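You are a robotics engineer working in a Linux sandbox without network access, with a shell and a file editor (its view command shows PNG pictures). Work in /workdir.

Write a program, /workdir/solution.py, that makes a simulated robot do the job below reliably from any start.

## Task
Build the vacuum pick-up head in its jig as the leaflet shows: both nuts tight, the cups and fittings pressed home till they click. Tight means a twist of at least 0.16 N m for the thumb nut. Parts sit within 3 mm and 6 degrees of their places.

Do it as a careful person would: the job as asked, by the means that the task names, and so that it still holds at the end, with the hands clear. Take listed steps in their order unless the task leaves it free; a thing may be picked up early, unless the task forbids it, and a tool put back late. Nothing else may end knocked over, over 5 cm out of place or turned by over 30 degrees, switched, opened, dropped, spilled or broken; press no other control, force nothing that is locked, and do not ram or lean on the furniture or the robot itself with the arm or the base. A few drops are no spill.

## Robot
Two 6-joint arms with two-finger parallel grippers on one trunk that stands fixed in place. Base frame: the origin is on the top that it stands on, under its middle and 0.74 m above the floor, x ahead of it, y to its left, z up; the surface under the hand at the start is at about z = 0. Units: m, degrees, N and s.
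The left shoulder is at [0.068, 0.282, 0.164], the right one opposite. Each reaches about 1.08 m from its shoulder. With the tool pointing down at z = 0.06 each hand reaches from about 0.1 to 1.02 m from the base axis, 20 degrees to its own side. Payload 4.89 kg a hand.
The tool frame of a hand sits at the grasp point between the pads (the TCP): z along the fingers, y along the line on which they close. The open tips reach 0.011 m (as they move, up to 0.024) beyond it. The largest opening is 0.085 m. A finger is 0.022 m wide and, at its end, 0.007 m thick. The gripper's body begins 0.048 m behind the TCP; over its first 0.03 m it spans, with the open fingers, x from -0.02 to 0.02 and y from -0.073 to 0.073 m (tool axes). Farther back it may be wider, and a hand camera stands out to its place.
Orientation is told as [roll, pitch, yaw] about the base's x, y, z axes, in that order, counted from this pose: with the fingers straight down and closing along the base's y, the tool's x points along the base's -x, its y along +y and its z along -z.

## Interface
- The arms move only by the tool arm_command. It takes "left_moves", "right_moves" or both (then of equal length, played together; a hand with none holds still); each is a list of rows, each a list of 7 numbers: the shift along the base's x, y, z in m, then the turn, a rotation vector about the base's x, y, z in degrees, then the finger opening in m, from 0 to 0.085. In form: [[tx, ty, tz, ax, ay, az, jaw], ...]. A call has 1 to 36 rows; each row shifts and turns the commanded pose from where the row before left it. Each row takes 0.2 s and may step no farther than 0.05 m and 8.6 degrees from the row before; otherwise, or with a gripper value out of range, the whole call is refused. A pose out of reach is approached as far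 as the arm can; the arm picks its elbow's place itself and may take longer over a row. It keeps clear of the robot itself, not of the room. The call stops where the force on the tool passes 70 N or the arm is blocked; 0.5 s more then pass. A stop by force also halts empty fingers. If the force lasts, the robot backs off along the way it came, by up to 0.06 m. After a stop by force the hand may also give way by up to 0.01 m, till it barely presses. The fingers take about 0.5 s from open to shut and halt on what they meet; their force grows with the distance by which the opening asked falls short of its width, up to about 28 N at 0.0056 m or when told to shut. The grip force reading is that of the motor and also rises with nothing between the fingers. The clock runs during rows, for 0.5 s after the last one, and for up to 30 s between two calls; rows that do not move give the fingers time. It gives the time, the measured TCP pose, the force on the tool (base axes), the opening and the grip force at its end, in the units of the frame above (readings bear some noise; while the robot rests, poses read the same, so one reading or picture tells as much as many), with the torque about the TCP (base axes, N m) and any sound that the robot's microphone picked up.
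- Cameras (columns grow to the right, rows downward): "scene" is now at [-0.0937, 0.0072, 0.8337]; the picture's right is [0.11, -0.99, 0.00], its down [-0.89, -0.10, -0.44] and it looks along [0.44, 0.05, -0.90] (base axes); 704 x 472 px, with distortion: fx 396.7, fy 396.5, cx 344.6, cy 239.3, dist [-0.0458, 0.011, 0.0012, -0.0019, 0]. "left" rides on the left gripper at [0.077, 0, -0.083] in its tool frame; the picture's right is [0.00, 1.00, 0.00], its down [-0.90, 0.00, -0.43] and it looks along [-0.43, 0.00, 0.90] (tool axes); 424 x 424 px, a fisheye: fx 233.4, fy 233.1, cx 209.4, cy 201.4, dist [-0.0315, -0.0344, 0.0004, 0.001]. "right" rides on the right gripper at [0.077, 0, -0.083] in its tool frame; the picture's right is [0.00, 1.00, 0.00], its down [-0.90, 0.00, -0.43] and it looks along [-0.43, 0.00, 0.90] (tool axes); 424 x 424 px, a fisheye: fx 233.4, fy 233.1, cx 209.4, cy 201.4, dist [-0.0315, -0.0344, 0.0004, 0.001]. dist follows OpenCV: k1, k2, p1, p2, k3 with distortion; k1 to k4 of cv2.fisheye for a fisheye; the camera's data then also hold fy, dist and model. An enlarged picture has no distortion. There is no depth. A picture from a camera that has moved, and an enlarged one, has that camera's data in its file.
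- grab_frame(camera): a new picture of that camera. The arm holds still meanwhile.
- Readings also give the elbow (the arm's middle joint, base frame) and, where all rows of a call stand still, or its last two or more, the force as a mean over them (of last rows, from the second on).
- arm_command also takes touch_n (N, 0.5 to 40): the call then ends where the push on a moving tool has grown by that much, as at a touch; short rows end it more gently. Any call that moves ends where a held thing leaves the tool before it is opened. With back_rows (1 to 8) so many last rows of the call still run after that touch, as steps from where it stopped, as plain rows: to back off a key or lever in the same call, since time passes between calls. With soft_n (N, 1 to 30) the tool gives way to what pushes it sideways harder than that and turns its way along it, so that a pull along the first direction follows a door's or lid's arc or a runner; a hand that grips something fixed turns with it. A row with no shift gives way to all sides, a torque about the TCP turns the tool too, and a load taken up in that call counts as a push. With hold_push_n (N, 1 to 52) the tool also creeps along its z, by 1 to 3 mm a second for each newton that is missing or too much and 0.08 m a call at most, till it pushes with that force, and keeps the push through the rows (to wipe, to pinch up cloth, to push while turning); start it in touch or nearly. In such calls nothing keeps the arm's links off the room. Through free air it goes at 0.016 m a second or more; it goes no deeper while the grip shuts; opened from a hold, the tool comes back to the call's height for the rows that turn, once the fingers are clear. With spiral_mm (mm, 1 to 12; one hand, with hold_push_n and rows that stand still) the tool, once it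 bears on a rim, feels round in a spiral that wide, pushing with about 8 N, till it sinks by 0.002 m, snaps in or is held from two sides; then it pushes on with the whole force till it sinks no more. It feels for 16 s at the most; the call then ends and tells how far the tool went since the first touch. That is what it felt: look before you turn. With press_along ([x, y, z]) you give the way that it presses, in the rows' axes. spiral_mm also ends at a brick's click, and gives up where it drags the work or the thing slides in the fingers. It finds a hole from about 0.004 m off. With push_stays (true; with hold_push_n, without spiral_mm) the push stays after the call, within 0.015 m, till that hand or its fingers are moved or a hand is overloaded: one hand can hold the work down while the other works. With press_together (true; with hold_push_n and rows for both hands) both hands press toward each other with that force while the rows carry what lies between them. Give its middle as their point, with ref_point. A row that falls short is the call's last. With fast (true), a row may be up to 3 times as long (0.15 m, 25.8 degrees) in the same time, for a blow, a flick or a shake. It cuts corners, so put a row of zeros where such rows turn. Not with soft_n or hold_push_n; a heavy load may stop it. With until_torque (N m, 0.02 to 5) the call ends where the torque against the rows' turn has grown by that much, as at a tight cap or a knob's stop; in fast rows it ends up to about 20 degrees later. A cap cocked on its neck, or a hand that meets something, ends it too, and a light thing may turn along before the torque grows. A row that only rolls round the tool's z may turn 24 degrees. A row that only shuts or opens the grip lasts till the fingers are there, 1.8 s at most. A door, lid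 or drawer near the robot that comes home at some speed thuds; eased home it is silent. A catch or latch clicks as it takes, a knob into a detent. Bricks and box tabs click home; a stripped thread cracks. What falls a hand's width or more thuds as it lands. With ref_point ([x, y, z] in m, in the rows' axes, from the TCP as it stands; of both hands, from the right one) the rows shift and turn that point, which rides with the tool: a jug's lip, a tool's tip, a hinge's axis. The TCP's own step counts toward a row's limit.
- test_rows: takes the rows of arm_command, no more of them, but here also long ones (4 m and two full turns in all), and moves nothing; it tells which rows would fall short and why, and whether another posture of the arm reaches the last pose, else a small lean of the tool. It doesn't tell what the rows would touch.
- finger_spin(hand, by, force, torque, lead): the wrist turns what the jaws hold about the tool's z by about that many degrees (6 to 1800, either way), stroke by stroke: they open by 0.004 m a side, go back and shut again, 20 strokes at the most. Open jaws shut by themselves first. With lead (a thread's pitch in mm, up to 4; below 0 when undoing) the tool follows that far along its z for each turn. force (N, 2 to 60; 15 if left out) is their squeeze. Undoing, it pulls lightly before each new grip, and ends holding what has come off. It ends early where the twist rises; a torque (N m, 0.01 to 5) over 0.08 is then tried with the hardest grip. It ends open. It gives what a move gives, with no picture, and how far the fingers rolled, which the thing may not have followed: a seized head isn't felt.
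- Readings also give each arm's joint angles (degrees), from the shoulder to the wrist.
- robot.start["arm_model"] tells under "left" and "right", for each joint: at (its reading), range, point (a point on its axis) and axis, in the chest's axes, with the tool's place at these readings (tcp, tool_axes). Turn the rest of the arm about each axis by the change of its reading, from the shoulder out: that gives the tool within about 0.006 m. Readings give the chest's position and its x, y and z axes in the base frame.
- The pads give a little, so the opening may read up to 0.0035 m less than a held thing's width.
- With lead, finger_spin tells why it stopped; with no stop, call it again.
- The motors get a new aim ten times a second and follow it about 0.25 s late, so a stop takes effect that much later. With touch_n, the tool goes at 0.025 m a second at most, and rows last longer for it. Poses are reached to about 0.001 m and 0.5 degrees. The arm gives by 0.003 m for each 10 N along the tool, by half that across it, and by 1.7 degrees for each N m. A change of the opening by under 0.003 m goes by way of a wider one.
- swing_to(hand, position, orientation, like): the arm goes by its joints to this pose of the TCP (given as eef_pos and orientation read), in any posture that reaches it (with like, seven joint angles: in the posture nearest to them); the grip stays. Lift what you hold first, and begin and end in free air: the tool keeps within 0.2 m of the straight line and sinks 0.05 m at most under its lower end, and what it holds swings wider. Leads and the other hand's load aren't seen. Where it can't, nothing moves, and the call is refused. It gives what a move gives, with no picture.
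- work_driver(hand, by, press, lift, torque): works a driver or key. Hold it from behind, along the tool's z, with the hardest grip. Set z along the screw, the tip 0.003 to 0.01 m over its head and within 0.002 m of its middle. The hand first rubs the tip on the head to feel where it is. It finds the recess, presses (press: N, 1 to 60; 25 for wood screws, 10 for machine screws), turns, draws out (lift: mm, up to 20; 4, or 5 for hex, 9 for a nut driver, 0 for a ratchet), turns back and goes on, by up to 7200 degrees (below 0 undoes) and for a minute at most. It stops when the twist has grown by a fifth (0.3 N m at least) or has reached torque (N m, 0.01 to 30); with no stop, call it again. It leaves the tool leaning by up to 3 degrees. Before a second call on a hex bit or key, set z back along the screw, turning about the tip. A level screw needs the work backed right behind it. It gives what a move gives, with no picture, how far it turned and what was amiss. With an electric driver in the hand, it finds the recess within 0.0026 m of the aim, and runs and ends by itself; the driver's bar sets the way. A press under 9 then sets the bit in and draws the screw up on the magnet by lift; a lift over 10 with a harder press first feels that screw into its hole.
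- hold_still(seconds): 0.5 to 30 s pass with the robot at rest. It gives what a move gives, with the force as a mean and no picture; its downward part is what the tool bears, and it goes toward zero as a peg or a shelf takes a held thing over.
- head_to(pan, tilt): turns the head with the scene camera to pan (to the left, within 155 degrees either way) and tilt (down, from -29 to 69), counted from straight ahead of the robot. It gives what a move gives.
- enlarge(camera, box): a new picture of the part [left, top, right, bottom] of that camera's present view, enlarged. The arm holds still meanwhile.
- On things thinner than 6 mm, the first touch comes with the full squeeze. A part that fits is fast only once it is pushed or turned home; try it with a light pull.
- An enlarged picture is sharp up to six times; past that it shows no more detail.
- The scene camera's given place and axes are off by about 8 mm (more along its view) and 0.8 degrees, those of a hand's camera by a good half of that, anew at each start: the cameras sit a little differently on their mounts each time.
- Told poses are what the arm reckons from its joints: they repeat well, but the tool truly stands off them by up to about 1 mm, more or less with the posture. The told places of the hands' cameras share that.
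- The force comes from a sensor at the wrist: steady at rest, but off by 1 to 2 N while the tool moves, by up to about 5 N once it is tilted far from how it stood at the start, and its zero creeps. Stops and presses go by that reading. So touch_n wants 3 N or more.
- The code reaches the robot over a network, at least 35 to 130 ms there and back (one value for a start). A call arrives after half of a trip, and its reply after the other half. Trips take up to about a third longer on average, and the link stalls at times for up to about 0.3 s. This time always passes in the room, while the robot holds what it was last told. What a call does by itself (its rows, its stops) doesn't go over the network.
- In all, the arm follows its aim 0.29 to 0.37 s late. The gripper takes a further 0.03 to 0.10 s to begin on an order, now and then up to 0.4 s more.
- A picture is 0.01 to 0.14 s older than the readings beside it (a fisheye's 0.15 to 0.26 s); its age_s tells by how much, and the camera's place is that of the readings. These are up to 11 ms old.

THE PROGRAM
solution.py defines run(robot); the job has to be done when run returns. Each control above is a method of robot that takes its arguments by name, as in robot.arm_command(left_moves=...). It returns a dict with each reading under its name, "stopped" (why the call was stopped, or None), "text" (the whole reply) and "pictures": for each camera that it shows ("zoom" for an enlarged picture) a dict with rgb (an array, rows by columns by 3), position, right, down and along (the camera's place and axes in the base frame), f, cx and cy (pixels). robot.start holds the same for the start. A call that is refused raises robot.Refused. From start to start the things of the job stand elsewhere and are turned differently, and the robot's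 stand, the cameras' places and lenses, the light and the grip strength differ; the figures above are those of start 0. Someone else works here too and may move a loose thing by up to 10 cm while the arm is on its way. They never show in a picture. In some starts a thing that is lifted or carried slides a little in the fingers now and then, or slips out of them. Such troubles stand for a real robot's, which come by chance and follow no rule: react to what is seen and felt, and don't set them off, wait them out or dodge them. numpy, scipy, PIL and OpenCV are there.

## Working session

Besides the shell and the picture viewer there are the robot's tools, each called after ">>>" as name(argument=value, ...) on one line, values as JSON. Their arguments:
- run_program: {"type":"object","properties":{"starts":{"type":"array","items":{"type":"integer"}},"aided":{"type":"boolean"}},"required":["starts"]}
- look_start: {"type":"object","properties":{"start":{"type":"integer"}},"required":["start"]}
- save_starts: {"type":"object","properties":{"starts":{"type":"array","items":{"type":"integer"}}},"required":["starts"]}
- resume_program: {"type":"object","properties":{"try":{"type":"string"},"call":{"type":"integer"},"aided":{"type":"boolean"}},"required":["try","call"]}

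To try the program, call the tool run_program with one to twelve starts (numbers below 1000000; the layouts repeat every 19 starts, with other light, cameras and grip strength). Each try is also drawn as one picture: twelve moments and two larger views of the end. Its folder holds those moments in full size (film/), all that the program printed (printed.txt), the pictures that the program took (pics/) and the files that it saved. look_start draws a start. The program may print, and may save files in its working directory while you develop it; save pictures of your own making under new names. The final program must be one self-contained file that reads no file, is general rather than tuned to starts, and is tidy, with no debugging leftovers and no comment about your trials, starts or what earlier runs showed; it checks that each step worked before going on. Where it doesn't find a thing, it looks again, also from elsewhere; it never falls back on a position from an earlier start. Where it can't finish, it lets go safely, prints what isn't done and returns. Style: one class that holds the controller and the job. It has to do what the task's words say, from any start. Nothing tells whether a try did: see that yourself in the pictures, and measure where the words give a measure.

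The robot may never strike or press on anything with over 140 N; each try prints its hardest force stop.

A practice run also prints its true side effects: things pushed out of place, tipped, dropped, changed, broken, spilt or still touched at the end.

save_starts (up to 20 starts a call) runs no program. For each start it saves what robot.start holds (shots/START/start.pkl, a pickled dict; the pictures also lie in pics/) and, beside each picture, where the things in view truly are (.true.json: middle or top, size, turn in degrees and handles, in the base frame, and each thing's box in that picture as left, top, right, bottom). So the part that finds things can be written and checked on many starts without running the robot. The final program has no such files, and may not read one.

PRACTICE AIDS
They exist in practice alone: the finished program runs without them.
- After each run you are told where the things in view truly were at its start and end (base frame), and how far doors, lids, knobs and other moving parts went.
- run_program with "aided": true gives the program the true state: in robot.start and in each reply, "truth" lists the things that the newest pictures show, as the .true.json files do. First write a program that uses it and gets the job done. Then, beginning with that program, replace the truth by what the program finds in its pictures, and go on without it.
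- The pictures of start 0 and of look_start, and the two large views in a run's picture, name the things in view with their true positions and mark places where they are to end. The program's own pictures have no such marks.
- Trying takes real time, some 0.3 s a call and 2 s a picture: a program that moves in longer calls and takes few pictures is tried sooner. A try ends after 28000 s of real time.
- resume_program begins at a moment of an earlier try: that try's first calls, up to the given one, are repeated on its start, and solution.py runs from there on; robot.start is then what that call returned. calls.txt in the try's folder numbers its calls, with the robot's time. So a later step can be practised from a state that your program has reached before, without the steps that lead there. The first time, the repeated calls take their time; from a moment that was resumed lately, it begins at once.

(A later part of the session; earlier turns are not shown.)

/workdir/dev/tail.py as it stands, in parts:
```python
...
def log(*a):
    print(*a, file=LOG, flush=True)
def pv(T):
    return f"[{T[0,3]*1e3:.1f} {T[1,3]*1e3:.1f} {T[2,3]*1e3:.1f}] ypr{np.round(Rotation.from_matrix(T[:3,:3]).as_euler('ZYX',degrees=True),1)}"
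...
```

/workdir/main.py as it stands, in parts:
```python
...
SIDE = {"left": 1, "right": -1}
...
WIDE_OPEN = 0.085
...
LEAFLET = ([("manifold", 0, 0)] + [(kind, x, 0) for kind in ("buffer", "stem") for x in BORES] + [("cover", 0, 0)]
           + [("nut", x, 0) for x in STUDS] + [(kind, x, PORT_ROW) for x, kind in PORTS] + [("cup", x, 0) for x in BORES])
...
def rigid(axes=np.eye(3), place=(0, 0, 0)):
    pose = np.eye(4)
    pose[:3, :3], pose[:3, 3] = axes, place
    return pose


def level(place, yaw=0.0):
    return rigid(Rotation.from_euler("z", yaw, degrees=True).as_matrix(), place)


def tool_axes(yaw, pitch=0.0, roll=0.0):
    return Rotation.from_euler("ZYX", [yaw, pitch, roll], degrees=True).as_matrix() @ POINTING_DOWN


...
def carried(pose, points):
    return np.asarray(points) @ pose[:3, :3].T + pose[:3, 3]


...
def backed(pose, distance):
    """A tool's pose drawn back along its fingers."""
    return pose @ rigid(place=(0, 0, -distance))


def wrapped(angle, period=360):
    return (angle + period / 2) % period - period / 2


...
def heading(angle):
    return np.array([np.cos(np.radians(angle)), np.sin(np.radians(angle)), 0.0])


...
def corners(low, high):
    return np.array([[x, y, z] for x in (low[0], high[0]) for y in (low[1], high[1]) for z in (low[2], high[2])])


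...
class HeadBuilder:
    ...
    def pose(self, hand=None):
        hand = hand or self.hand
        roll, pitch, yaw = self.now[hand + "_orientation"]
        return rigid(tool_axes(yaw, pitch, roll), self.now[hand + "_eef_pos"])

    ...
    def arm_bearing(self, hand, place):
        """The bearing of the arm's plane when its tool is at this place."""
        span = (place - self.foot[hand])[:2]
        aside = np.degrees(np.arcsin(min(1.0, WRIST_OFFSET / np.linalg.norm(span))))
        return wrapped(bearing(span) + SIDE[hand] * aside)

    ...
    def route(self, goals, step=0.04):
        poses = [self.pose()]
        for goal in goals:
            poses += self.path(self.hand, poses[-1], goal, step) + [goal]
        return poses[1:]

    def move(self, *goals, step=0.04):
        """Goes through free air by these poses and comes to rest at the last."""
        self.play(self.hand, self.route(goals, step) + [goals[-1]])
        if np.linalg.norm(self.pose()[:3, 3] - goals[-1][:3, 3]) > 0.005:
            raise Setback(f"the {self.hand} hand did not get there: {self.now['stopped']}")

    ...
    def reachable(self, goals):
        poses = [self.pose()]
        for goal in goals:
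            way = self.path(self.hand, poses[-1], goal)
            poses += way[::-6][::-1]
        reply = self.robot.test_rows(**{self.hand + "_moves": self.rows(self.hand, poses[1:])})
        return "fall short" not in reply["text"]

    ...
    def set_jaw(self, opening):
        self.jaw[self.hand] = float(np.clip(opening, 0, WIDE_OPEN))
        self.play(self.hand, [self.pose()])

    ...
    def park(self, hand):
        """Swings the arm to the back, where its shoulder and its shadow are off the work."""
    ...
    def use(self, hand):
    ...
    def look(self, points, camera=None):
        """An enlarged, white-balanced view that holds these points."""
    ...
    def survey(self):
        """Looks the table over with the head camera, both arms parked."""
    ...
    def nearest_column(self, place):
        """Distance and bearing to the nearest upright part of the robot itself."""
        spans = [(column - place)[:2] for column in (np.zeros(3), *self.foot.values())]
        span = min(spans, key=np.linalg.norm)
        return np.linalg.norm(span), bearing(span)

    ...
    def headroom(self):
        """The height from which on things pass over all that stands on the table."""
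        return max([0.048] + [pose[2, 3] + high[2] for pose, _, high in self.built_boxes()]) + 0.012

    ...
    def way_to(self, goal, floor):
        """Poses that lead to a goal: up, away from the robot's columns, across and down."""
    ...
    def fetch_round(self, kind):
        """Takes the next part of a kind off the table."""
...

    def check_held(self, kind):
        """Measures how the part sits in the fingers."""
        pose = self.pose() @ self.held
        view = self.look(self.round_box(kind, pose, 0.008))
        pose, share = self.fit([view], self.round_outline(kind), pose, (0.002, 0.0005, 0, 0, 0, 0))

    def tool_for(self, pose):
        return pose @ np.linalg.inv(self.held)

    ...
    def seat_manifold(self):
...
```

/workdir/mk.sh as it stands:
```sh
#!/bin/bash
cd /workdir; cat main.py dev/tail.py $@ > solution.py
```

```bash
cd /workdir && sed -n '/SETBACK manifold/,/#83 /p' runs/012_start7/log.txt | grep -v KEYS | cut -c1-200 | tail -n 36; echo; sed -n '/SETBACK buffer/,/#145 /p' runs/012_start2/log.txt | grep -v KEYS | cut -c1-200 | tail -n 28
```

```text
#45 t89.6 arm_ r n22 j10  -> [480.3, -286.4, 401.5] [0.2, -0.1, 0.3] F[-0.3, 0.1, 0.1] M[0.01, -0.04, 0.0] w9.9 g0.1 
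#46 t97.2 arm_ r n34 j10  -> [-393.1, -669.9, 449.5] [-0.2, 0.1, -166.3] F[0.0, -0.3, -0.4] M[0.07, -0.02, 0.0] w9.9 g0.1 
STEP manifold 0 1
#52 t106.4 arm_ r n34 j10  -> [479.9, -285.9, 398.0] [-0.2, 0.1, 0.1] F[0.4, -0.6, 0.1] M[0.1, 0.05, 0.0] w9.9 g0.0 
#53 t109.3 arm_ r n11 j10  -> [311.2, -34.7, 219.8] [0.1, -0.1, 39.9] F[-0.3, -0.4, 0.6] M[0.08, -0.05, 0.01] w9.9 g0.0 
#54 t111.9 arm_ r n9 j10  -> [237.2, 35.2, 208.1] [0.2, 0.0, 90.2] F[0.1, -0.9, 0.2] M[0.14, 0.0, -0.01] w9.9 g0.1 
   fit v[55] jig_outline share 0.74 pose [236.9 49.1 8.0] ypr[-90.   0.   0.] delta [-0.5 0.9 0.0] ypr[-3.  0.  0.]
#56 t116.2 arm_ r n14 j74  -> [432.0, 235.9, 177.8] [0.2, 0.0, 92.0] F[0.2, -0.2, -0.5] M[0.04, 0.03, -0.01] w74.9 g0.0 
   fit v[57] ring_outline share 0.95 pose [421.6 239.0 26.0] ypr[-88.7   0.    0. ] delta [-0.1 -0.1 0.0] ypr[-0.6  0.   0. ]
#58 t118.1 arm_ r n5 j74  -> [432.9, 239.0, 77.1] [-0.2, 0.2, 91.4] F[-0.1, -0.5, 0.7] M[0.09, -0.03, 0.0] w74.9 g0.1 
   fit v[59] ring_outline share 0.96 pose [421.3 239.1 26.0] ypr[-88.7   0.    0. ] delta [-0.1 -0.3 0.0] ypr[-0.  0.  0.]
#60 t119.6 arm_ r n3 j74  -> [433.6, 239.9, 74.7] [-0.2, -0.4, 90.9] F[0.0, 0.2, 0.0] M[-0.01, -0.02, -0.01] w74.9 g0.0 
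#61 t123.5 arm_ r n16 j74 {'touch_n': 6} -> [433.5, 240.0, 26.3] [0.1, 0.0, 91.2] F[-0.3, -0.7, 0.6] M[0.12, -0.04, 0.0] w74.9 g0.0 
#62 t125.8 arm_ r n1 j0  -> [433.4, 240.0, 26.4] [0.2, 0.0, 91.2] F[0.4, 0.3, -0.1] M[0.37, 0.05, 0.0] w58.0 g40.4 
#63 t127.5 arm_ r n5 j0  -> [433.3, 239.7, 38.5] [0.2, 0.1, 91.2] F[-0.2, -0.5, -4.1] M[0.09, -0.04, -0.02] w58.0 g39.7 
#64 t129.1 arm_ r n4 j0  -> [433.7, 239.9, 86.1] [0.2, 0.0, 91.2] F[0.2, -0.3, -4.3] M[0.06, 0.02, -0.02] w58.0 g39.8 
#65 t133.1 arm_ r n16 j0  -> [239.2, 49.8, 86.3] [0.0, 0.2, 90.1] F[1.0, 0.3, -4.3] M[-0.02, 0.12, -0.01] w58.0 g39.6 
   fit v[66] ring_outline share 1.00 pose [227.3 49.1 86.5] ypr[-89.8  -0.2   0.3] delta [0.0 0.1 0.6] ypr[0.1 0.  0.3]
#67 t134.6 arm_ r n3 j0  -> [238.4, 49.4, 58.5] [0.1, -0.2, 90.1] F[0.4, 0.0, -3.5] M[0.02, 0.05, 0.0] w58.0 g39.3 
#68 t135.9 arm_ r n3 j0  -> [238.3, 50.0, 57.3] [0.1, -0.2, 90.1] F[0.0, -0.3, -4.0] M[0.06, -0.02, 0.0] w58.0 g39.9 
#69 t137.3 arm_ r n3 j0  -> [238.7, 49.1, 55.4] [0.4, 0.2, 89.8] F[0.6, -0.4, -4.3] M[0.08, 0.06, 0.0] w58.0 g39.6 
#70 t139.6 arm_ r n8 j0 {'touch_n': 10} -> [238.6, 50.4, 40.1] [0.4, -0.4, 89.7] F[-0.1, -0.2, -2.6] M[0.25, -0.02, 0.02] w58.0 g40.3 stopped in row 8 (right hand): TOUCH
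#71 t140.8 arm_ r n1 j70  -> [238.6, 50.5, 40.0] [0.4, 0.1, 89.7] F[0.6, -0.3, 0.0] M[0.05, 0.08, 0.0] w70.7 g0.0 
#72 t142.6 arm_ r n5 j70  -> [238.5, 50.4, 84.8] [0.4, 0.1, 89.7] F[-0.1, 0.0, -0.5] M[0.01, -0.02, -0.02] w70.7 g0.0 
#73 t143.9 arm_ r n3 j70  -> [238.3, 50.4, 114.8] [0.4, 0.1, 89.7] F[-0.1, -0.3, 0.0] M[0.07, -0.02, 0.0] w70.7 g0.0 
   fit v[74] ring_outline share 0.97 pose [226.5 49.1 39.8] ypr[-90.2   2.6   0.4] delta [-0.0 -0.1 5.8] ypr[-0.2  2.6  0.4]
   fit v[75] ring_outline share 0.34 pose [226.7 49.8 34.0] ypr[-90.1   0.    0. ] delta [-0.7 0.2 0.0] ypr[-0.2  0.   0. ]
STEP buffer -0.06 0
#76 test every row is in reach
#77 t149.0 arm_ r n18 j26  -> [108.6, 157.2, 70.1] [0.0, -0.2, 0.6] F[-0.2, 0.3, 0.1] M[-0.02, -0.05, 0.01] w26.0 g0.0 
   fit v[78] outline share 1.00 pose [107.3 143.4 10.0] ypr[0. 0. 0.] delta [-0.0 0.3 0.0] ypr[0. 0. 0.]
#79 t150.5 arm_ r n3 j26  -> [107.7, 143.0, 70.0] [0.0, 0.3, -0.5] F[-0.1, 0.2, -0.1] M[-0.01, -0.01, 0.0] w26.5 g0.1 
   fit v[80] outline share 1.00 pose [107.2 143.4 10.0] ypr[0. 0. 0.] delta [0.0 -0.0 0.0] ypr[0. 0. 0.]
#81 t152.0 arm_ r n3 j26  -> [107.5, 144.0, 66.9] [0.0, -0.2, 0.0] F[-0.2, -1.0, 0.0] M[0.16, -0.03, 0.0] w26.0 g0.0 
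#82 t154.6 arm_ r n9 j26 {'touch_n': 6} -> [107.6, 142.1, 41.9] [0.0, -0.2, 0.0] F[0.3, 0.1, -0.4] M[0.02, 0.03, 0.01] w26.0 g0.0 
#83 t155.5 arm_ r n1 j26  -> [107.8, 141.3, 43.1] [0.0, -0.2, 0.0] F[0.2, -0.3, -0.1] M[0.06, 0.03, 0.01] w26.5 g0.1 

#117 test every row is in reach
#118 t198.2 arm_ r n16 j26  -> [235.8, 303.7, 70.6] [0.1, 0.0, 0.6] F[0.0, -0.5, 0.0] M[0.05, 0.01, 0.0] w26.1 g0.0 
   fit v[119] outline share 0.94 pose [240.3 305.5 10.0] ypr[0. 0. 0.] delta [0.4 -0.1 0.0] ypr[0. 0. 0.]
#120 t199.7 arm_ r n3 j26  -> [240.0, 304.6, 70.9] [0.1, 0.0, -0.2] F[-0.3, -0.7, 0.6] M[0.08, -0.07, 0.0] w26.1 g0.0 
   fit v[121] outline share 0.76 pose [240.5 305.3 10.0] ypr[0. 0. 0.] delta [0.9 -0.2 0.0] ypr[0. 0. 0.]
#122 t201.2 arm_ r n3 j26  -> [241.2, 305.5, 67.8] [0.1, 0.0, -0.2] F[-0.1, -0.1, 0.6] M[0.0, -0.03, 0.02] w26.1 g0.1 
#123 t203.7 arm_ r n9 j26 {'touch_n': 6} -> [239.7, 305.3, 41.1] [0.1, 0.0, -0.2] F[-0.1, -0.5, 0.2] M[0.06, -0.04, 0.01] w26.1 g0.0 
#124 t204.9 arm_ r n1 j0  -> [239.6, 305.3, 41.0] [0.1, 0.0, 0.3] F[-0.2, -0.4, 0.1] M[0.02, -0.04, 0.01] w13.9 g43.2 
#126 t206.7 arm_ r n5 j0  -> [239.6, 305.4, 53.1] [0.1, 0.0, 0.3] F[0.2, 0.4, -0.5] M[-0.08, 0.01, -0.02] w13.9 g42.4 
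#127 t208.1 arm_ r n3 j0  -> [239.7, 305.6, 91.3] [0.1, 0.0, 0.3] F[0.1, -0.2, -0.4] M[0.02, -0.02, 0.01] w13.9 g42.8 
#128 t212.5 arm_ r n18 j0  -> [225.3, 13.7, 84.6] [-0.3, 0.0, -0.2] F[-0.2, -0.1, 0.5] M[0.01, -0.04, 0.0] w13.9 g43.0 
   fit v[129] ring_outline share 0.58 pose [226.2 35.0 34.0] ypr[-90.2   0.    0. ] delta [-0.7 -0.2 0.0] ypr[-0.2  0.   0. ]
   fit v[130] outline share 0.50 pose [225.8 13.3 53.6] ypr[-0.2 -0.  -0.3] delta [-0.4 -0.2 -0.0] ypr[ 0.  0. -0.]
#131 t214.1 arm_ r n3 j0  -> [225.4, 15.5, 70.0] [0.2, 0.1, -0.2] F[-0.6, -0.5, 0.0] M[0.04, -0.11, 0.02] w13.9 g43.1 
#132 t215.4 arm_ r n3 j0  -> [225.3, 14.9, 67.9] [-0.3, 0.1, -0.2] F[-0.7, -0.2, 0.6] M[0.01, -0.12, 0.01] w13.9 g42.8 
#133 t217.0 arm_ r n3 j0 {'touch_n': 6} -> [225.5, 15.1, 60.9] [0.2, 0.1, -0.2] F[-0.3, 0.3, 0.7] M[-0.06, -0.08, 0.0] w13.9 g42.9 stopped in row 3 (right hand): TOUCH
#134 t218.6 arm_ r n1 j19  -> [225.5, 15.1, 60.9] [0.2, 0.1, -0.2] F[0.0, -0.1, 0.2] M[-0.01, -0.02, 0.02] w18.5 g0.0 
#135 t220.4 arm_ r n5 j19  -> [225.2, 15.1, 105.7] [0.2, 0.1, -0.2] F[0.0, -0.3, -0.1] M[0.02, -0.01, 0.0] w18.5 g0.1 
STEP buffer 0.06 0
#137 test right hand would fall short: row 6, 7, 8 (row 6: the arm would meet the other arm; short by 0.007 m and 0.0 de
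#138 test right hand would fall short: row 6, 7, 8 (row 6: the arm would meet the other arm; short by 0.006 m and 0.0 de
#139 test every row is in reach
#140 t227.9 arm_ r n31 j26  -> [194.4, 378.2, 71.5] [-0.2, -8.2, 162.8] F[0.0, 0.6, 0.2] M[-0.09, 0.0, 0.02] w26.4 g0.1 
   fit v[141] outline share 0.95 pose [189.2 385.4 10.0] ypr[162.9   0.    0. ] delta [0.2 0.1 0.0] ypr[-0.  0.  0.]
#142 t229.4 arm_ r n3 j26  -> [196.2, 383.1, 70.9] [0.1, -7.8, 163.1] F[-0.1, 0.0, 0.0] M[-0.01, -0.04, 0.0] w26.4 g0.0 
   fit v[143] outline share 0.99 pose [189.2 385.3 10.0] ypr[162.9   0.    0. ] delta [-0.0 -0.0 0.0] ypr[-0.  0.  0.]
#144 t230.9 arm_ r n3 j26  -> [196.1, 383.1, 67.5] [0.1, -7.8, 163.1] F[-0.3, -0.4, 0.0] M[0.04, -0.06, 0.0] w26.4 g0.1 
#145 t233.5 arm_ r n9 j26 {'touch_n': 6} -> [192.7, 383.7, 41.7] [-0.2, -8.5, 162.6] F[0.1, 0.2, -0.1] M[-0.02, -0.02, 0.01] w26.4 g0.1 
```

```bash
cd /workdir && python3 - <<'EOF'
s=open('main.py').read()
s=s.replace('''    def check_held(self, kind):''','''    def views_round(self, place, half=0.04):
        """Three close views of a place from different sides."""
        distance, direction = self.nearest_column(place)
        arm = self.arm_bearing(self.hand, place)
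        middle = arm + np.clip(wrapped(direction - arm), -115, 115) if distance < 0.2 else arm
        self.jaw[self.hand] = WIDE_OPEN
        views = []
        for turn in (0, -50, 50):
            for back in (0.015, 0.05, 0.08):
                stand = rigid(tool_axes(middle + turn), place - back * heading(middle + turn))
                stand[2, 3] = max(place[2] + 0.06, self.headroom() + 0.015)
                way = self.way_to(stand, stand[2, 3])
                if distance > 0.24 or self.reachable(way):
                    self.move(*way)
                    views.append(self.look(corners(place - (half, half, 0.01), place + (half, half, 0.015))))
                    break
        return views

    def check_held(self, kind):''')
open('main.py','w').write(s)
EOF
cat > dev/x4.py <<'EOF'
def experiment(b):
    import os
    start=int(os.getcwd().split('start')[-1]); rng=np.random.default_rng(start)
    for hand in SIDE: b.park(hand)
    b.survey()
    try: b.seat_manifold()
    except Setback as e:
        log('SETBACK',e); return
    todo=[t for t in LEAFLET if t[0] in (('buffer','stem','nut') if start%2==0 else ('fitting','sensor','silencer','cup'))]
    for kind,x,y in todo:
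        try:
            b.fetch_round(kind)
            goal=b.tool_for(b.manifold@level((x,y,0.026 if start%2==0 else 0.045),90))
            poses=b.route(b.way_to(goal,goal[2,3]),0.015)[:36]
            rows=b.rows(b.hand,poses); k=rng.integers(len(rows))
            for r in rows[k:]: r[6]=0.04
            b.held=None; b.jaw[b.hand]=0.04
            log('DROP',kind,pv(poses[k]))
            b.now=b.robot.arm_command(**{b.hand+'_moves':rows[:k+5]})
        except Setback as e:
            log('SETBACK',kind,e); b.held=None; b.set_jaw(0.04); b.move(backed(b.pose(),0.04))
    hand=b.hand
    b.survey()
    truth={}
    for y in (0,0.27,-0.27):
        pass
    b.use(hand)
    things=[]
    for p in ((0.2,0.2),(0.2,-0.2),(0.33,0),(0.33,0.3),(0.33,-0.3)):
        b.jaw[hand]=WIDE_OPEN
        b.move(*b.way_to(rigid(tool_axes(180 if hand=='right' and p[1]>-0.1 else b.arm_bearing(hand,np.array([*p,0]))),(*p,0.22)),0.22))
        r=b.robot.grab_frame(camera=hand)
        v=b.look(carried(b.pose()@b.mount[hand],[[-1,-1,1],[1,1,1]])); log('WIDE',v.n)
        things+=r['truth']
    pickle.dump(things,open('things.pkl','wb'))
    names={'buffer':'buffer','stem':'cup stem','nut':'nut','fitting':'air fitting','sensor':'sensor','silencer':'silencer','cup':'suction cup'}
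    done=[]; out=[]
    for kind in dict.fromkeys(t[0] for t in todo):
        for t in things:
            if names[kind] in t['name'] and not any(np.linalg.norm(np.array(t['middle'])-d)<0.003 for d in done):
                p=np.array(t['middle']); done.append(p)
                try:
                    vs=b.views_round(p+[*rng.normal(0,0.004,2),0])
                    out.append((kind,p,[v.n for v in vs],b.manifold,b.jig)); log('STRAY',kind,p,[v.n for v in vs])
                except Setback as e: log('SETBACK',e)
                pickle.dump(out,open('strays.pkl','wb'))
EOF
./mk.sh dev/x4.py; head -c 700 shots/0/pics/000_scene.true.json 2>/dev/null || ls shots/0 shots/0/pics; grep -h -A1 "fit v.* ring_outline" runs/012_start[1348]/log.txt runs/012_start5/log.txt | grep " outline" | awk '{print $5, $13,$14,$15}' | sort -n | head -12
```

```text
{"time_s": 0.0, "things": [{"name": "vacuum manifold", "centre": [0.435, 0.251, 0.021], "size": [0.23, 0.058, 0.041], "yaw": -72.0, "tilt": 0, "foot_top_z": [0.0, 0.041], "box": [218, 168, 315, 205]}, {"name": "cover plate", "centre": [0.391, -0.212, 0.017], "size": [0.224, 0.03, 0.006], "yaw": -108.0, "tilt": 0, "foot_top_z": [0.014, 0.02], "box": [409, 197, 502, 242]}, {"name": "cup stem", "centre": [0.194, 0.247, 0.028], "size": [0.014, 0.014, 0.035], "yaw": -116.0, "tilt": 0, "foot_top_z": [0.01, 0.045], "box": [242, 270, 250, 279]}, {"name": "stem buffer", "centre": [0.127, 0.228, 0.018], "size": [0.014, 0.014, 0.016], "yaw": -116.0, "tilt": 0, "foot_top_z": [0.01, 0.026], "box": [244, 0.49 delta [0.4 -0.5
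0.54 delta [-0.0 0.1
0.54 delta [0.4 0.1
0.56 0. ] delta
0.59 ] delta [0.2
0.61 -0.1] delta [0.1
0.61 delta [0.2 0.0
0.62 -0. ] delta
0.62 delta [0.3 -0.1
0.64 delta [-0.1 -0.1
0.65 ] delta [0.1
0.65 delta [-0.1 0.1
```

```bash
cd /workdir && sed -i "s/t\['middle'\]/t['centre']/g; s/out.append((kind,p,/out.append((kind,t,/" dev/x4.py && sed -i "s/things+=r\['truth'\]/things+=r['truth']['things'] if isinstance(r['truth'],dict) else r['truth']/" dev/x4.py && ./mk.sh dev/x4.py
```

```text
(no output)
```

>>> run_program(starts=[0,3,5,8,10,11,12,15], aided=true)

```text
start 0: the program ran to its end; ended at 425 s after 266 calls; force stops 0; side effects: none; picture: runs/013_start0/film.png
truly, at the start (base frame, m): vacuum manifold middle [0.435, 0.251, 0.021], turned -72.0 degrees; cover plate middle [0.391, -0.212, 0.017], turned -108.0 degrees; cup stem middle [0.194, 0.247, 0.028], turned -116.0 degrees; stem buffer middle [0.127, 0.228, 0.018], turned -116.0 degrees; cup stem middle [0.174, 0.206, 0.028], turned -116.0 degrees; stem buffer middle [0.107, 0.187, 0.018], turned -116.0 degrees; cup stem middle [0.153, 0.164, 0.028], turned -116.0 degrees; stem buffer middle [0.086, 0.146, 0.018], turned -116.0 degrees; cup stem middle [0.133, 0.123, 0.028], turned -116.0 degrees; suction cup middle [0.22, -0.185, 0.022], turned -99.0 degrees; suction cup middle [0.212, -0.23, 0.022], turned -99.0 degrees; suction cup middle [0.205, -0.276, 0.022], turned -99.0 degrees; suction cup middle [0.197, -0.321, 0.022], turned -99.0 degrees; air fitting middle [0.256, -0.284, 0.021], turned -99.0 degrees; air fitting middle [0.271, -0.193, 0.021], turned -99.0 degrees; vacuum sensor middle [0.249, -0.329, 0.027], turned -99.0 degrees
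truly, at the end (base frame, m): vacuum manifold middle [0.238, 0.035, 0.029], turned -90.0 degrees; cover plate middle [0.391, -0.212, 0.017], turned -108.0 degrees; stem buffer middle [0.135, 0.198, 0.022], turned -139.0 degrees; cup stem middle [0.194, 0.247, 0.028], turned -128.0 degrees; stem buffer middle [0.129, 0.058, 0.007], turned 148.0 degrees; cup stem middle [0.209, 0.197, 0.012], turned -82.0 degrees; stem buffer middle [0.172, 0.052, 0.007], turned -171.0 degrees; cup stem middle [0.163, 0.155, 0.032], turned -125.0 degrees; stem buffer middle [0.179, 0.115, 0.007], turned -114.0 degrees; cup stem middle [0.133, 0.123, 0.028], turned -118.0 degrees; suction cup middle [0.22, -0.185, 0.022], turned -99.0 degrees; suction cup middle [0.212, -0.23, 0.022], turned -99.0 degrees; suction cup middle [0.205, -0.276, 0.022], turned -99.0 degrees; suction cup middle [0.197, -0.321, 0.022], turned -99.0 degrees; air fitting middle [0.256, -0.284, 0.021], turned -99.0 degrees; air fitting middle [0.271, -0.193, 0.021], turned -99.0 degrees

start 3: the program ran to its end; ended at 436 s after 231 calls; force stops 0; side effects: none; picture: runs/013_start3/film.png
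truly, at the start (base frame, m): vacuum manifold middle [0.47, 0.241, 0.021], turned -91.0 degrees; cover plate middle [0.33, -0.188, 0.017], turned -107.0 degrees; stem buffer middle [0.295, 0.401, 0.018], turned -126.0 degrees; cup stem middle [0.337, 0.37, 0.028], turned -126.0 degrees; stem buffer middle [0.268, 0.363, 0.018], turned -126.0 degrees; cup stem middle [0.31, 0.333, 0.028], turned -126.0 degrees; stem buffer middle [0.241, 0.326, 0.018], turned -126.0 degrees; cup stem middle [0.283, 0.296, 0.028], turned -126.0 degrees; stem buffer middle [0.214, 0.289, 0.018], turned -126.0 degrees; cup stem middle [0.256, 0.258, 0.028], turned -126.0 degrees; suction cup middle [0.069, -0.132, 0.022], turned -58.0 degrees; suction cup middle [0.093, -0.171, 0.022], turned -58.0 degrees; suction cup middle [0.118, -0.21, 0.022], turned -58.0 degrees; suction cup middle [0.143, -0.249, 0.022], turned -58.0 degrees; air fitting middle [0.162, -0.182, 0.021], turned -58.0 degrees; air fitting middle [0.112, -0.104, 0.021], turned -58.0 degrees
truly, at the end (base frame, m): vacuum manifold middle [0.237, 0.035, 0.029], turned -90.0 degrees; cover plate middle [0.33, -0.188, 0.017], turned -107.0 degrees; stem buffer middle [0.295, 0.401, 0.018], turned -126.0 degrees; stem buffer middle [0.268, 0.363, 0.018], turned -126.0 degrees; cup stem middle [0.31, 0.333, 0.028], turned -126.0 degrees; stem buffer middle [0.241, 0.326, 0.018], turned -126.0 degrees; cup stem middle [0.283, 0.296, 0.028], turned -126.0 degrees; stem buffer middle [0.214, 0.289, 0.018], turned -126.0 degrees; cup stem middle [0.256, 0.258, 0.028], turned -126.0 degrees; suction cup middle [0.067, -0.165, 0.024], turned -131.0 degrees; suction cup middle [0.09, 0.032, 0.012], turned -123.0 degrees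; suction cup middle [0.143, -0.063, 0.01], turned 37.0 degrees; air fitting middle [0.113, -0.104, 0.021], turned -70.0 degrees; vacuum sensor middle [0.189, -0.211, 0.035], turned -55.0 degrees; exhaust silencer middle [0.142, -0.138, 0.035], turned -52.0 degrees; thumb nut middle [0.296, 0.075, 0.008], turned -94.0 degrees

start 5: the program ran to its end; ended at 412 s after 227 calls; force stops 0; side effects: none; picture: runs/013_start5/film.png
truly, at the start (base frame, m): vacuum manifold middle [0.447, 0.208, 0.021], turned -100.0 degrees; cover plate middle [0.404, -0.16, 0.017], turned -105.0 degrees; stem buffer middle [0.25, 0.395, 0.018], turned -96.0 degrees; cup stem middle [0.302, 0.39, 0.028], turned -96.0 degrees; stem buffer middle [0.246, 0.35, 0.018], turned -96.0 degrees; cup stem middle [0.297, 0.345, 0.028], turned -96.0 degrees; stem buffer middle [0.241, 0.304, 0.018], turned -96.0 degrees; cup stem middle [0.293, 0.299, 0.028], turned -96.0 degrees; stem buffer middle [0.237, 0.258, 0.018], turned -96.0 degrees; cup stem middle [0.288, 0.253, 0.028], turned -96.0 degrees; suction cup middle [0.187, -0.194, 0.022], turned -96.0 degrees; suction cup middle [0.182, -0.239, 0.022], turned -96.0 degrees; suction cup middle [0.177, -0.285, 0.022], turned -96.0 degrees; suction cup middle [0.172, -0.331, 0.022], turned -96.0 degrees; air fitting middle [0.229, -0.291, 0.021], turned -96.0 degrees; air fitting middle [0.239, -0.199, 0.021], turned -96.0 degrees
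truly, at the end (base frame, m): vacuum manifold middle [0.237, 0.035, 0.029], turned -90.0 degrees; cover plate middle [0.404, -0.16, 0.017], turned -105.0 degrees; cup stem middle [0.302, 0.39, 0.028], turned -96.0 degrees; stem buffer middle [0.246, 0.35, 0.018], turned -96.0 degrees; cup stem middle [0.297, 0.345, 0.028], turned -96.0 degrees; stem buffer middle [0.241, 0.304, 0.018], turned -96.0 degrees; cup stem middle [0.293, 0.299, 0.028], turned -96.0 degrees; stem buffer middle [0.237, 0.258, 0.018], turned -96.0 degrees; cup stem middle [0.288, 0.253, 0.028], turned -96.0 degrees; suction cup middle [0.2, -0.153, 0.012], turned 91.0 degrees; suction cup middle [0.228, 0.074, 0.044], turned 117.0 degrees; suction cup middle [0.193, -0.113, 0.015], turned 62.0 degrees; suction cup middle [0.26, -0.15, 0.012], turned -173.0 degrees; air fitting middle [0.335, -0.053, 0.008], turned 159.0 degrees; air fitting middle [0.239, -0.199, 0.021], turned -96.0 degrees; vacuum sensor middle [0.298, -0.041, 0.01], turned 105.0 degrees

start 8: the program ran to its end; ended at 433 s after 248 calls; force stops 0; side effects: none; picture: runs/013_start8/film.png
truly, at the start (base frame, m): vacuum manifold middle [0.438, 0.244, 0.021], turned -75.0 degrees; cover plate middle [0.453, -0.171, 0.017], turned -86.0 degrees; stem buffer middle [0.267, 0.398, 0.018], turned -116.0 degrees; cup stem middle [0.314, 0.375, 0.028], turned -116.0 degrees; stem buffer middle [0.247, 0.356, 0.018], turned -116.0 degrees; cup stem middle [0.294, 0.333, 0.028], turned -116.0 degrees; stem buffer middle [0.227, 0.315, 0.018], turned -116.0 degrees; cup stem middle [0.274, 0.292, 0.028], turned -116.0 degrees; stem buffer middle [0.207, 0.273, 0.018], turned -116.0 degrees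; cup stem middle [0.253, 0.251, 0.028], turned -116.0 degrees; suction cup middle [0.224, -0.186, 0.022], turned -118.0 degrees; suction cup middle [0.202, -0.226, 0.022], turned -118.0 degrees; suction cup middle [0.181, -0.267, 0.022], turned -118.0 degrees; suction cup middle [0.159, -0.308, 0.022], turned -118.0 degrees; air fitting middle [0.227, -0.291, 0.021], turned -118.0 degrees; air fitting middle [0.27, -0.21, 0.021], turned -118.0 degrees
truly, at the end (base frame, m): vacuum manifold middle [0.237, 0.035, 0.029], turned -90.0 degrees; cover plate middle [0.453, -0.171, 0.017], turned -86.0 degrees; stem buffer middle [0.225, -0.025, 0.02], turned -125.0 degrees; cup stem middle [0.238, 0.034, 0.052], turned -125.0 degrees; stem buffer middle [0.241, 0.278, 0.022], turned -124.0 degrees; cup stem middle [0.278, 0.265, 0.032], turned -126.0 degrees; stem buffer middle [0.234, 0.204, 0.007], turned -9.0 degrees; cup stem middle [0.237, 0.134, 0.039], turned -174.0 degrees; stem buffer middle [0.21, 0.234, 0.008], turned -126.0 degrees; cup stem middle [0.253, 0.251, 0.028], turned -126.0 degrees; suction cup middle [0.224, -0.186, 0.022], turned -118.0 degrees; air fitting middle [0.27, -0.21, 0.021], turned -118.0 degrees; thumb nut middle [0.329, 0.161, 0.01], turned -62.0 degrees; thumb nut middle [0.225, -0.065, 0.054], turned -110.0 degrees; stem board middle [0.26, 0.324, 0.007], turned -116.0 degrees; leaflet middle [0.621, 0.049, 0.133], turned -87.0 degrees

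start 10: the program ran to its end; ended at 420 s after 262 calls; force stops 0; side effects: none; picture: runs/013_start10/film.png
truly, at the start (base frame, m): vacuum manifold middle [0.425, 0.27, 0.021], turned -121.0 degrees; cover plate middle [0.358, -0.146, 0.017], turned -114.0 degrees; stem buffer middle [0.12, 0.329, 0.018], turned -79.0 degrees; cup stem middle [0.171, 0.339, 0.028], turned -79.0 degrees; stem buffer middle [0.129, 0.284, 0.018], turned -79.0 degrees; cup stem middle [0.18, 0.294, 0.028], turned -79.0 degrees; stem buffer middle [0.138, 0.239, 0.018], turned -79.0 degrees; cup stem middle [0.189, 0.249, 0.028], turned -79.0 degrees; stem buffer middle [0.147, 0.194, 0.018], turned -79.0 degrees; cup stem middle [0.198, 0.204, 0.028], turned -79.0 degrees; suction cup middle [0.109, -0.045, 0.022], turned -91.0 degrees; suction cup middle [0.108, -0.091, 0.022], turned -91.0 degrees; suction cup middle [0.107, -0.137, 0.022], turned -91.0 degrees; suction cup middle [0.106, -0.183, 0.022], turned -91.0 degrees; air fitting middle [0.159, -0.138, 0.021], turned -91.0 degrees; air fitting middle [0.161, -0.046, 0.021], turned -91.0 degrees
truly, at the end (base frame, m): vacuum manifold middle [0.237, 0.035, 0.029], turned -90.0 degrees; cover plate middle [0.358, -0.146, 0.017], turned -114.0 degrees; stem buffer middle [0.12, 0.329, 0.018], turned -79.0 degrees; cup stem middle [0.223, 0.185, 0.032], turned -131.0 degrees; stem buffer middle [0.151, 0.241, 0.022], turned -68.0 degrees; cup stem middle [0.184, 0.276, 0.032], turned -91.0 degrees; stem buffer middle [0.154, 0.043, 0.007], turned -111.0 degrees; cup stem middle [0.31, 0.085, 0.005], turned -88.0 degrees; stem buffer middle [0.216, 0.073, 0.042], turned -79.0 degrees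; cup stem middle [0.223, 0.035, 0.052], turned -79.0 degrees; suction cup middle [0.109, -0.045, 0.022], turned -91.0 degrees; suction cup middle [0.108, -0.091, 0.022], turned -91.0 degrees; suction cup middle [0.107, -0.137, 0.022], turned -91.0 degrees; suction cup middle [0.106, -0.183, 0.022], turned -91.0 degrees; air fitting middle [0.159, -0.138, 0.021], turned -91.0 degrees; air fitting middle [0.161, -0.046, 0.021], turned -91.0 degrees

start 11: the program ran to its end; ended at 411 s after 241 calls; force stops 0; side effects: none; picture: runs/013_start11/film.png
truly, at the start (base frame, m): vacuum manifold middle [0.456, 0.171, 0.021], turned -104.0 degrees; cover plate middle [0.408, -0.228, 0.017], turned -104.0 degrees; stem buffer middle [0.289, 0.422, 0.018], turned -126.0 degrees; cup stem middle [0.331, 0.391, 0.028], turned -126.0 degrees; stem buffer middle [0.262, 0.384, 0.018], turned -126.0 degrees; cup stem middle [0.304, 0.354, 0.028], turned -126.0 degrees; stem buffer middle [0.234, 0.347, 0.018], turned -126.0 degrees; cup stem middle [0.276, 0.317, 0.028], turned -126.0 degrees; stem buffer middle [0.207, 0.31, 0.018], turned -126.0 degrees; cup stem middle [0.249, 0.28, 0.028], turned -126.0 degrees; suction cup middle [0.088, -0.141, 0.022], turned -55.0 degrees; suction cup middle [0.115, -0.178, 0.022], turned -55.0 degrees; suction cup middle [0.141, -0.216, 0.022], turned -55.0 degrees; suction cup middle [0.168, -0.254, 0.022], turned -55.0 degrees; air fitting middle [0.184, -0.186, 0.021], turned -55.0 degrees; air fitting middle [0.131, -0.111, 0.021], turned -55.0 degrees
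truly, at the end (base frame, m): vacuum manifold middle [0.237, 0.035, 0.029], turned -90.0 degrees; cover plate middle [0.408, -0.228, 0.017], turned -104.0 degrees; cup stem middle [0.249, 0.28, 0.028], turned -126.0 degrees; suction cup middle [0.224, -0.171, 0.01], turned -86.0 degrees; suction cup middle [0.16, -0.072, 0.012], turned 19.0 degrees; suction cup middle [0.126, -0.066, 0.013], turned -21.0 degrees; suction cup middle [0.165, -0.244, 0.024], turned 0.0 degrees; air fitting middle [0.184, -0.187, 0.021], turned -67.0 degrees; air fitting middle [0.118, -0.099, 0.022], turned -103.0 degrees; vacuum sensor middle [0.249, -0.012, 0.055], turned -59.0 degrees; exhaust silencer middle [0.173, -0.161, 0.022], turned -37.0 degrees; thumb nut middle [0.31, -0.064, 0.008], turned -56.0 degrees; thumb nut middle [0.304, -0.007, 0.008], turned -113.0 degrees; fitting board middle [0.149, -0.182, 0.007], turned -55.0 degrees; plate rest middle [0.408, -0.228, 0.007], turned -104.0 degrees

start 12: the program ran to its end; ended at 417 s after 239 calls; force stops 0; side effects: none; picture: runs/013_start12/film.png
truly, at the start (base frame, m): vacuum manifold middle [0.478, 0.236, 0.021], turned -89.0 degrees; cover plate middle [0.442, -0.093, 0.017], turned -73.0 degrees; stem buffer middle [0.267, 0.382, 0.018], turned -87.0 degrees; cup stem middle [0.319, 0.384, 0.028], turned -87.0 degrees; stem buffer middle [0.269, 0.336, 0.018], turned -87.0 degrees; cup stem middle [0.321, 0.338, 0.028], turned -87.0 degrees; stem buffer middle [0.271, 0.29, 0.018], turned -87.0 degrees; cup stem middle [0.323, 0.292, 0.028], turned -87.0 degrees; stem buffer middle [0.274, 0.244, 0.018], turned -87.0 degrees; cup stem middle [0.325, 0.246, 0.028], turned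 -87.0 degrees; suction cup middle [0.11, -0.181, 0.022], turned -78.0 degrees; suction cup middle [0.119, -0.226, 0.022], turned -78.0 degrees; suction cup middle [0.129, -0.271, 0.022], turned -78.0 degrees; suction cup middle [0.139, -0.316, 0.022], turned -78.0 degrees; air fitting middle [0.18, -0.26, 0.021], turned -78.0 degrees; air fitting middle [0.161, -0.17, 0.021], turned -78.0 degrees
truly, at the end (base frame, m): vacuum manifold middle [0.237, 0.035, 0.029], turned -90.0 degrees; cover plate middle [0.442, -0.093, 0.017], turned -73.0 degrees; stem buffer middle [0.115, 0.047, 0.008], turned 63.0 degrees; cup stem middle [0.308, 0.334, 0.032], turned -77.0 degrees; stem buffer middle [0.141, -0.015, 0.007], turned -93.0 degrees; cup stem middle [0.321, 0.338, 0.028], turned -78.0 degrees; stem buffer middle [0.263, 0.247, 0.022], turned -81.0 degrees; cup stem middle [0.313, 0.262, 0.032], turned -78.0 degrees; stem buffer middle [0.206, 0.18, 0.007], turned 72.0 degrees; cup stem middle [0.321, 0.238, 0.032], turned -79.0 degrees; suction cup middle [0.11, -0.181, 0.022], turned -78.0 degrees; suction cup middle [0.119, -0.226, 0.022], turned -78.0 degrees; air fitting middle [0.161, -0.17, 0.021], turned -78.0 degrees; thumb nut middle [0.267, 0.122, 0.016], turned -58.0 degrees; thumb nut middle [0.305, -0.016, 0.008], turned -111.0 degrees; stem board middle [0.296, 0.314, 0.007], turned -87.0 degrees

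start 15: the program ran to its end; ended at 50 s after 24 calls; force stops 0; side effects: none; picture: runs/013_start15/film.png
truly, at the start (base frame, m): vacuum manifold middle [0.408, 0.326, 0.021], turned -67.0 degrees; cover plate middle [0.372, -0.218, 0.017], turned -104.0 degrees; cup stem middle [0.151, 0.301, 0.028], turned -94.0 degrees; cup stem middle [0.148, 0.255, 0.028], turned -94.0 degrees; stem buffer middle [0.092, 0.213, 0.018], turned -94.0 degrees; cup stem middle [0.144, 0.209, 0.028], turned -94.0 degrees; stem buffer middle [0.089, 0.167, 0.018], turned -94.0 degrees; cup stem middle [0.141, 0.163, 0.028], turned -94.0 degrees; suction cup middle [0.22, -0.141, 0.022], turned -96.0 degrees; suction cup middle [0.215, -0.186, 0.022], turned -96.0 degrees; suction cup middle [0.211, -0.232, 0.022], turned -96.0 degrees; suction cup middle [0.206, -0.278, 0.022], turned -96.0 degrees; air fitting middle [0.262, -0.237, 0.021], turned -96.0 degrees; air fitting middle [0.272, -0.146, 0.021], turned -96.0 degrees; vacuum sensor middle [0.258, -0.283, 0.027], turned -96.0 degrees; exhaust silencer middle [0.267, -0.192, 0.027], turned -96.0 degrees
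truly, at the end (base frame, m): vacuum manifold middle [0.408, 0.326, 0.021], turned -67.0 degrees; cover plate middle [0.372, -0.218, 0.017], turned -104.0 degrees; stem buffer middle [0.099, 0.305, 0.018], turned -94.0 degrees; cup stem middle [0.151, 0.301, 0.028], turned -94.0 degrees; stem buffer middle [0.096, 0.259, 0.018], turned -94.0 degrees; cup stem middle [0.148, 0.255, 0.028], turned -94.0 degrees; stem buffer middle [0.092, 0.213, 0.018], turned -94.0 degrees; cup stem middle [0.144, 0.209, 0.028], turned -94.0 degrees; stem buffer middle [0.089, 0.167, 0.018], turned -94.0 degrees; cup stem middle [0.141, 0.163, 0.028], turned -94.0 degrees; suction cup middle [0.211, -0.232, 0.022], turned -96.0 degrees; suction cup middle [0.206, -0.278, 0.022], turned -96.0 degrees; air fitting middle [0.262, -0.237, 0.021], turned -96.0 degrees; vacuum sensor middle [0.258, -0.283, 0.027], turned -96.0 degrees; exhaust silencer middle [0.267, -0.192, 0.027], turned -96.0 degrees; thumb nut middle [0.328, 0.08, 0.008], turned -103.0 degrees
```

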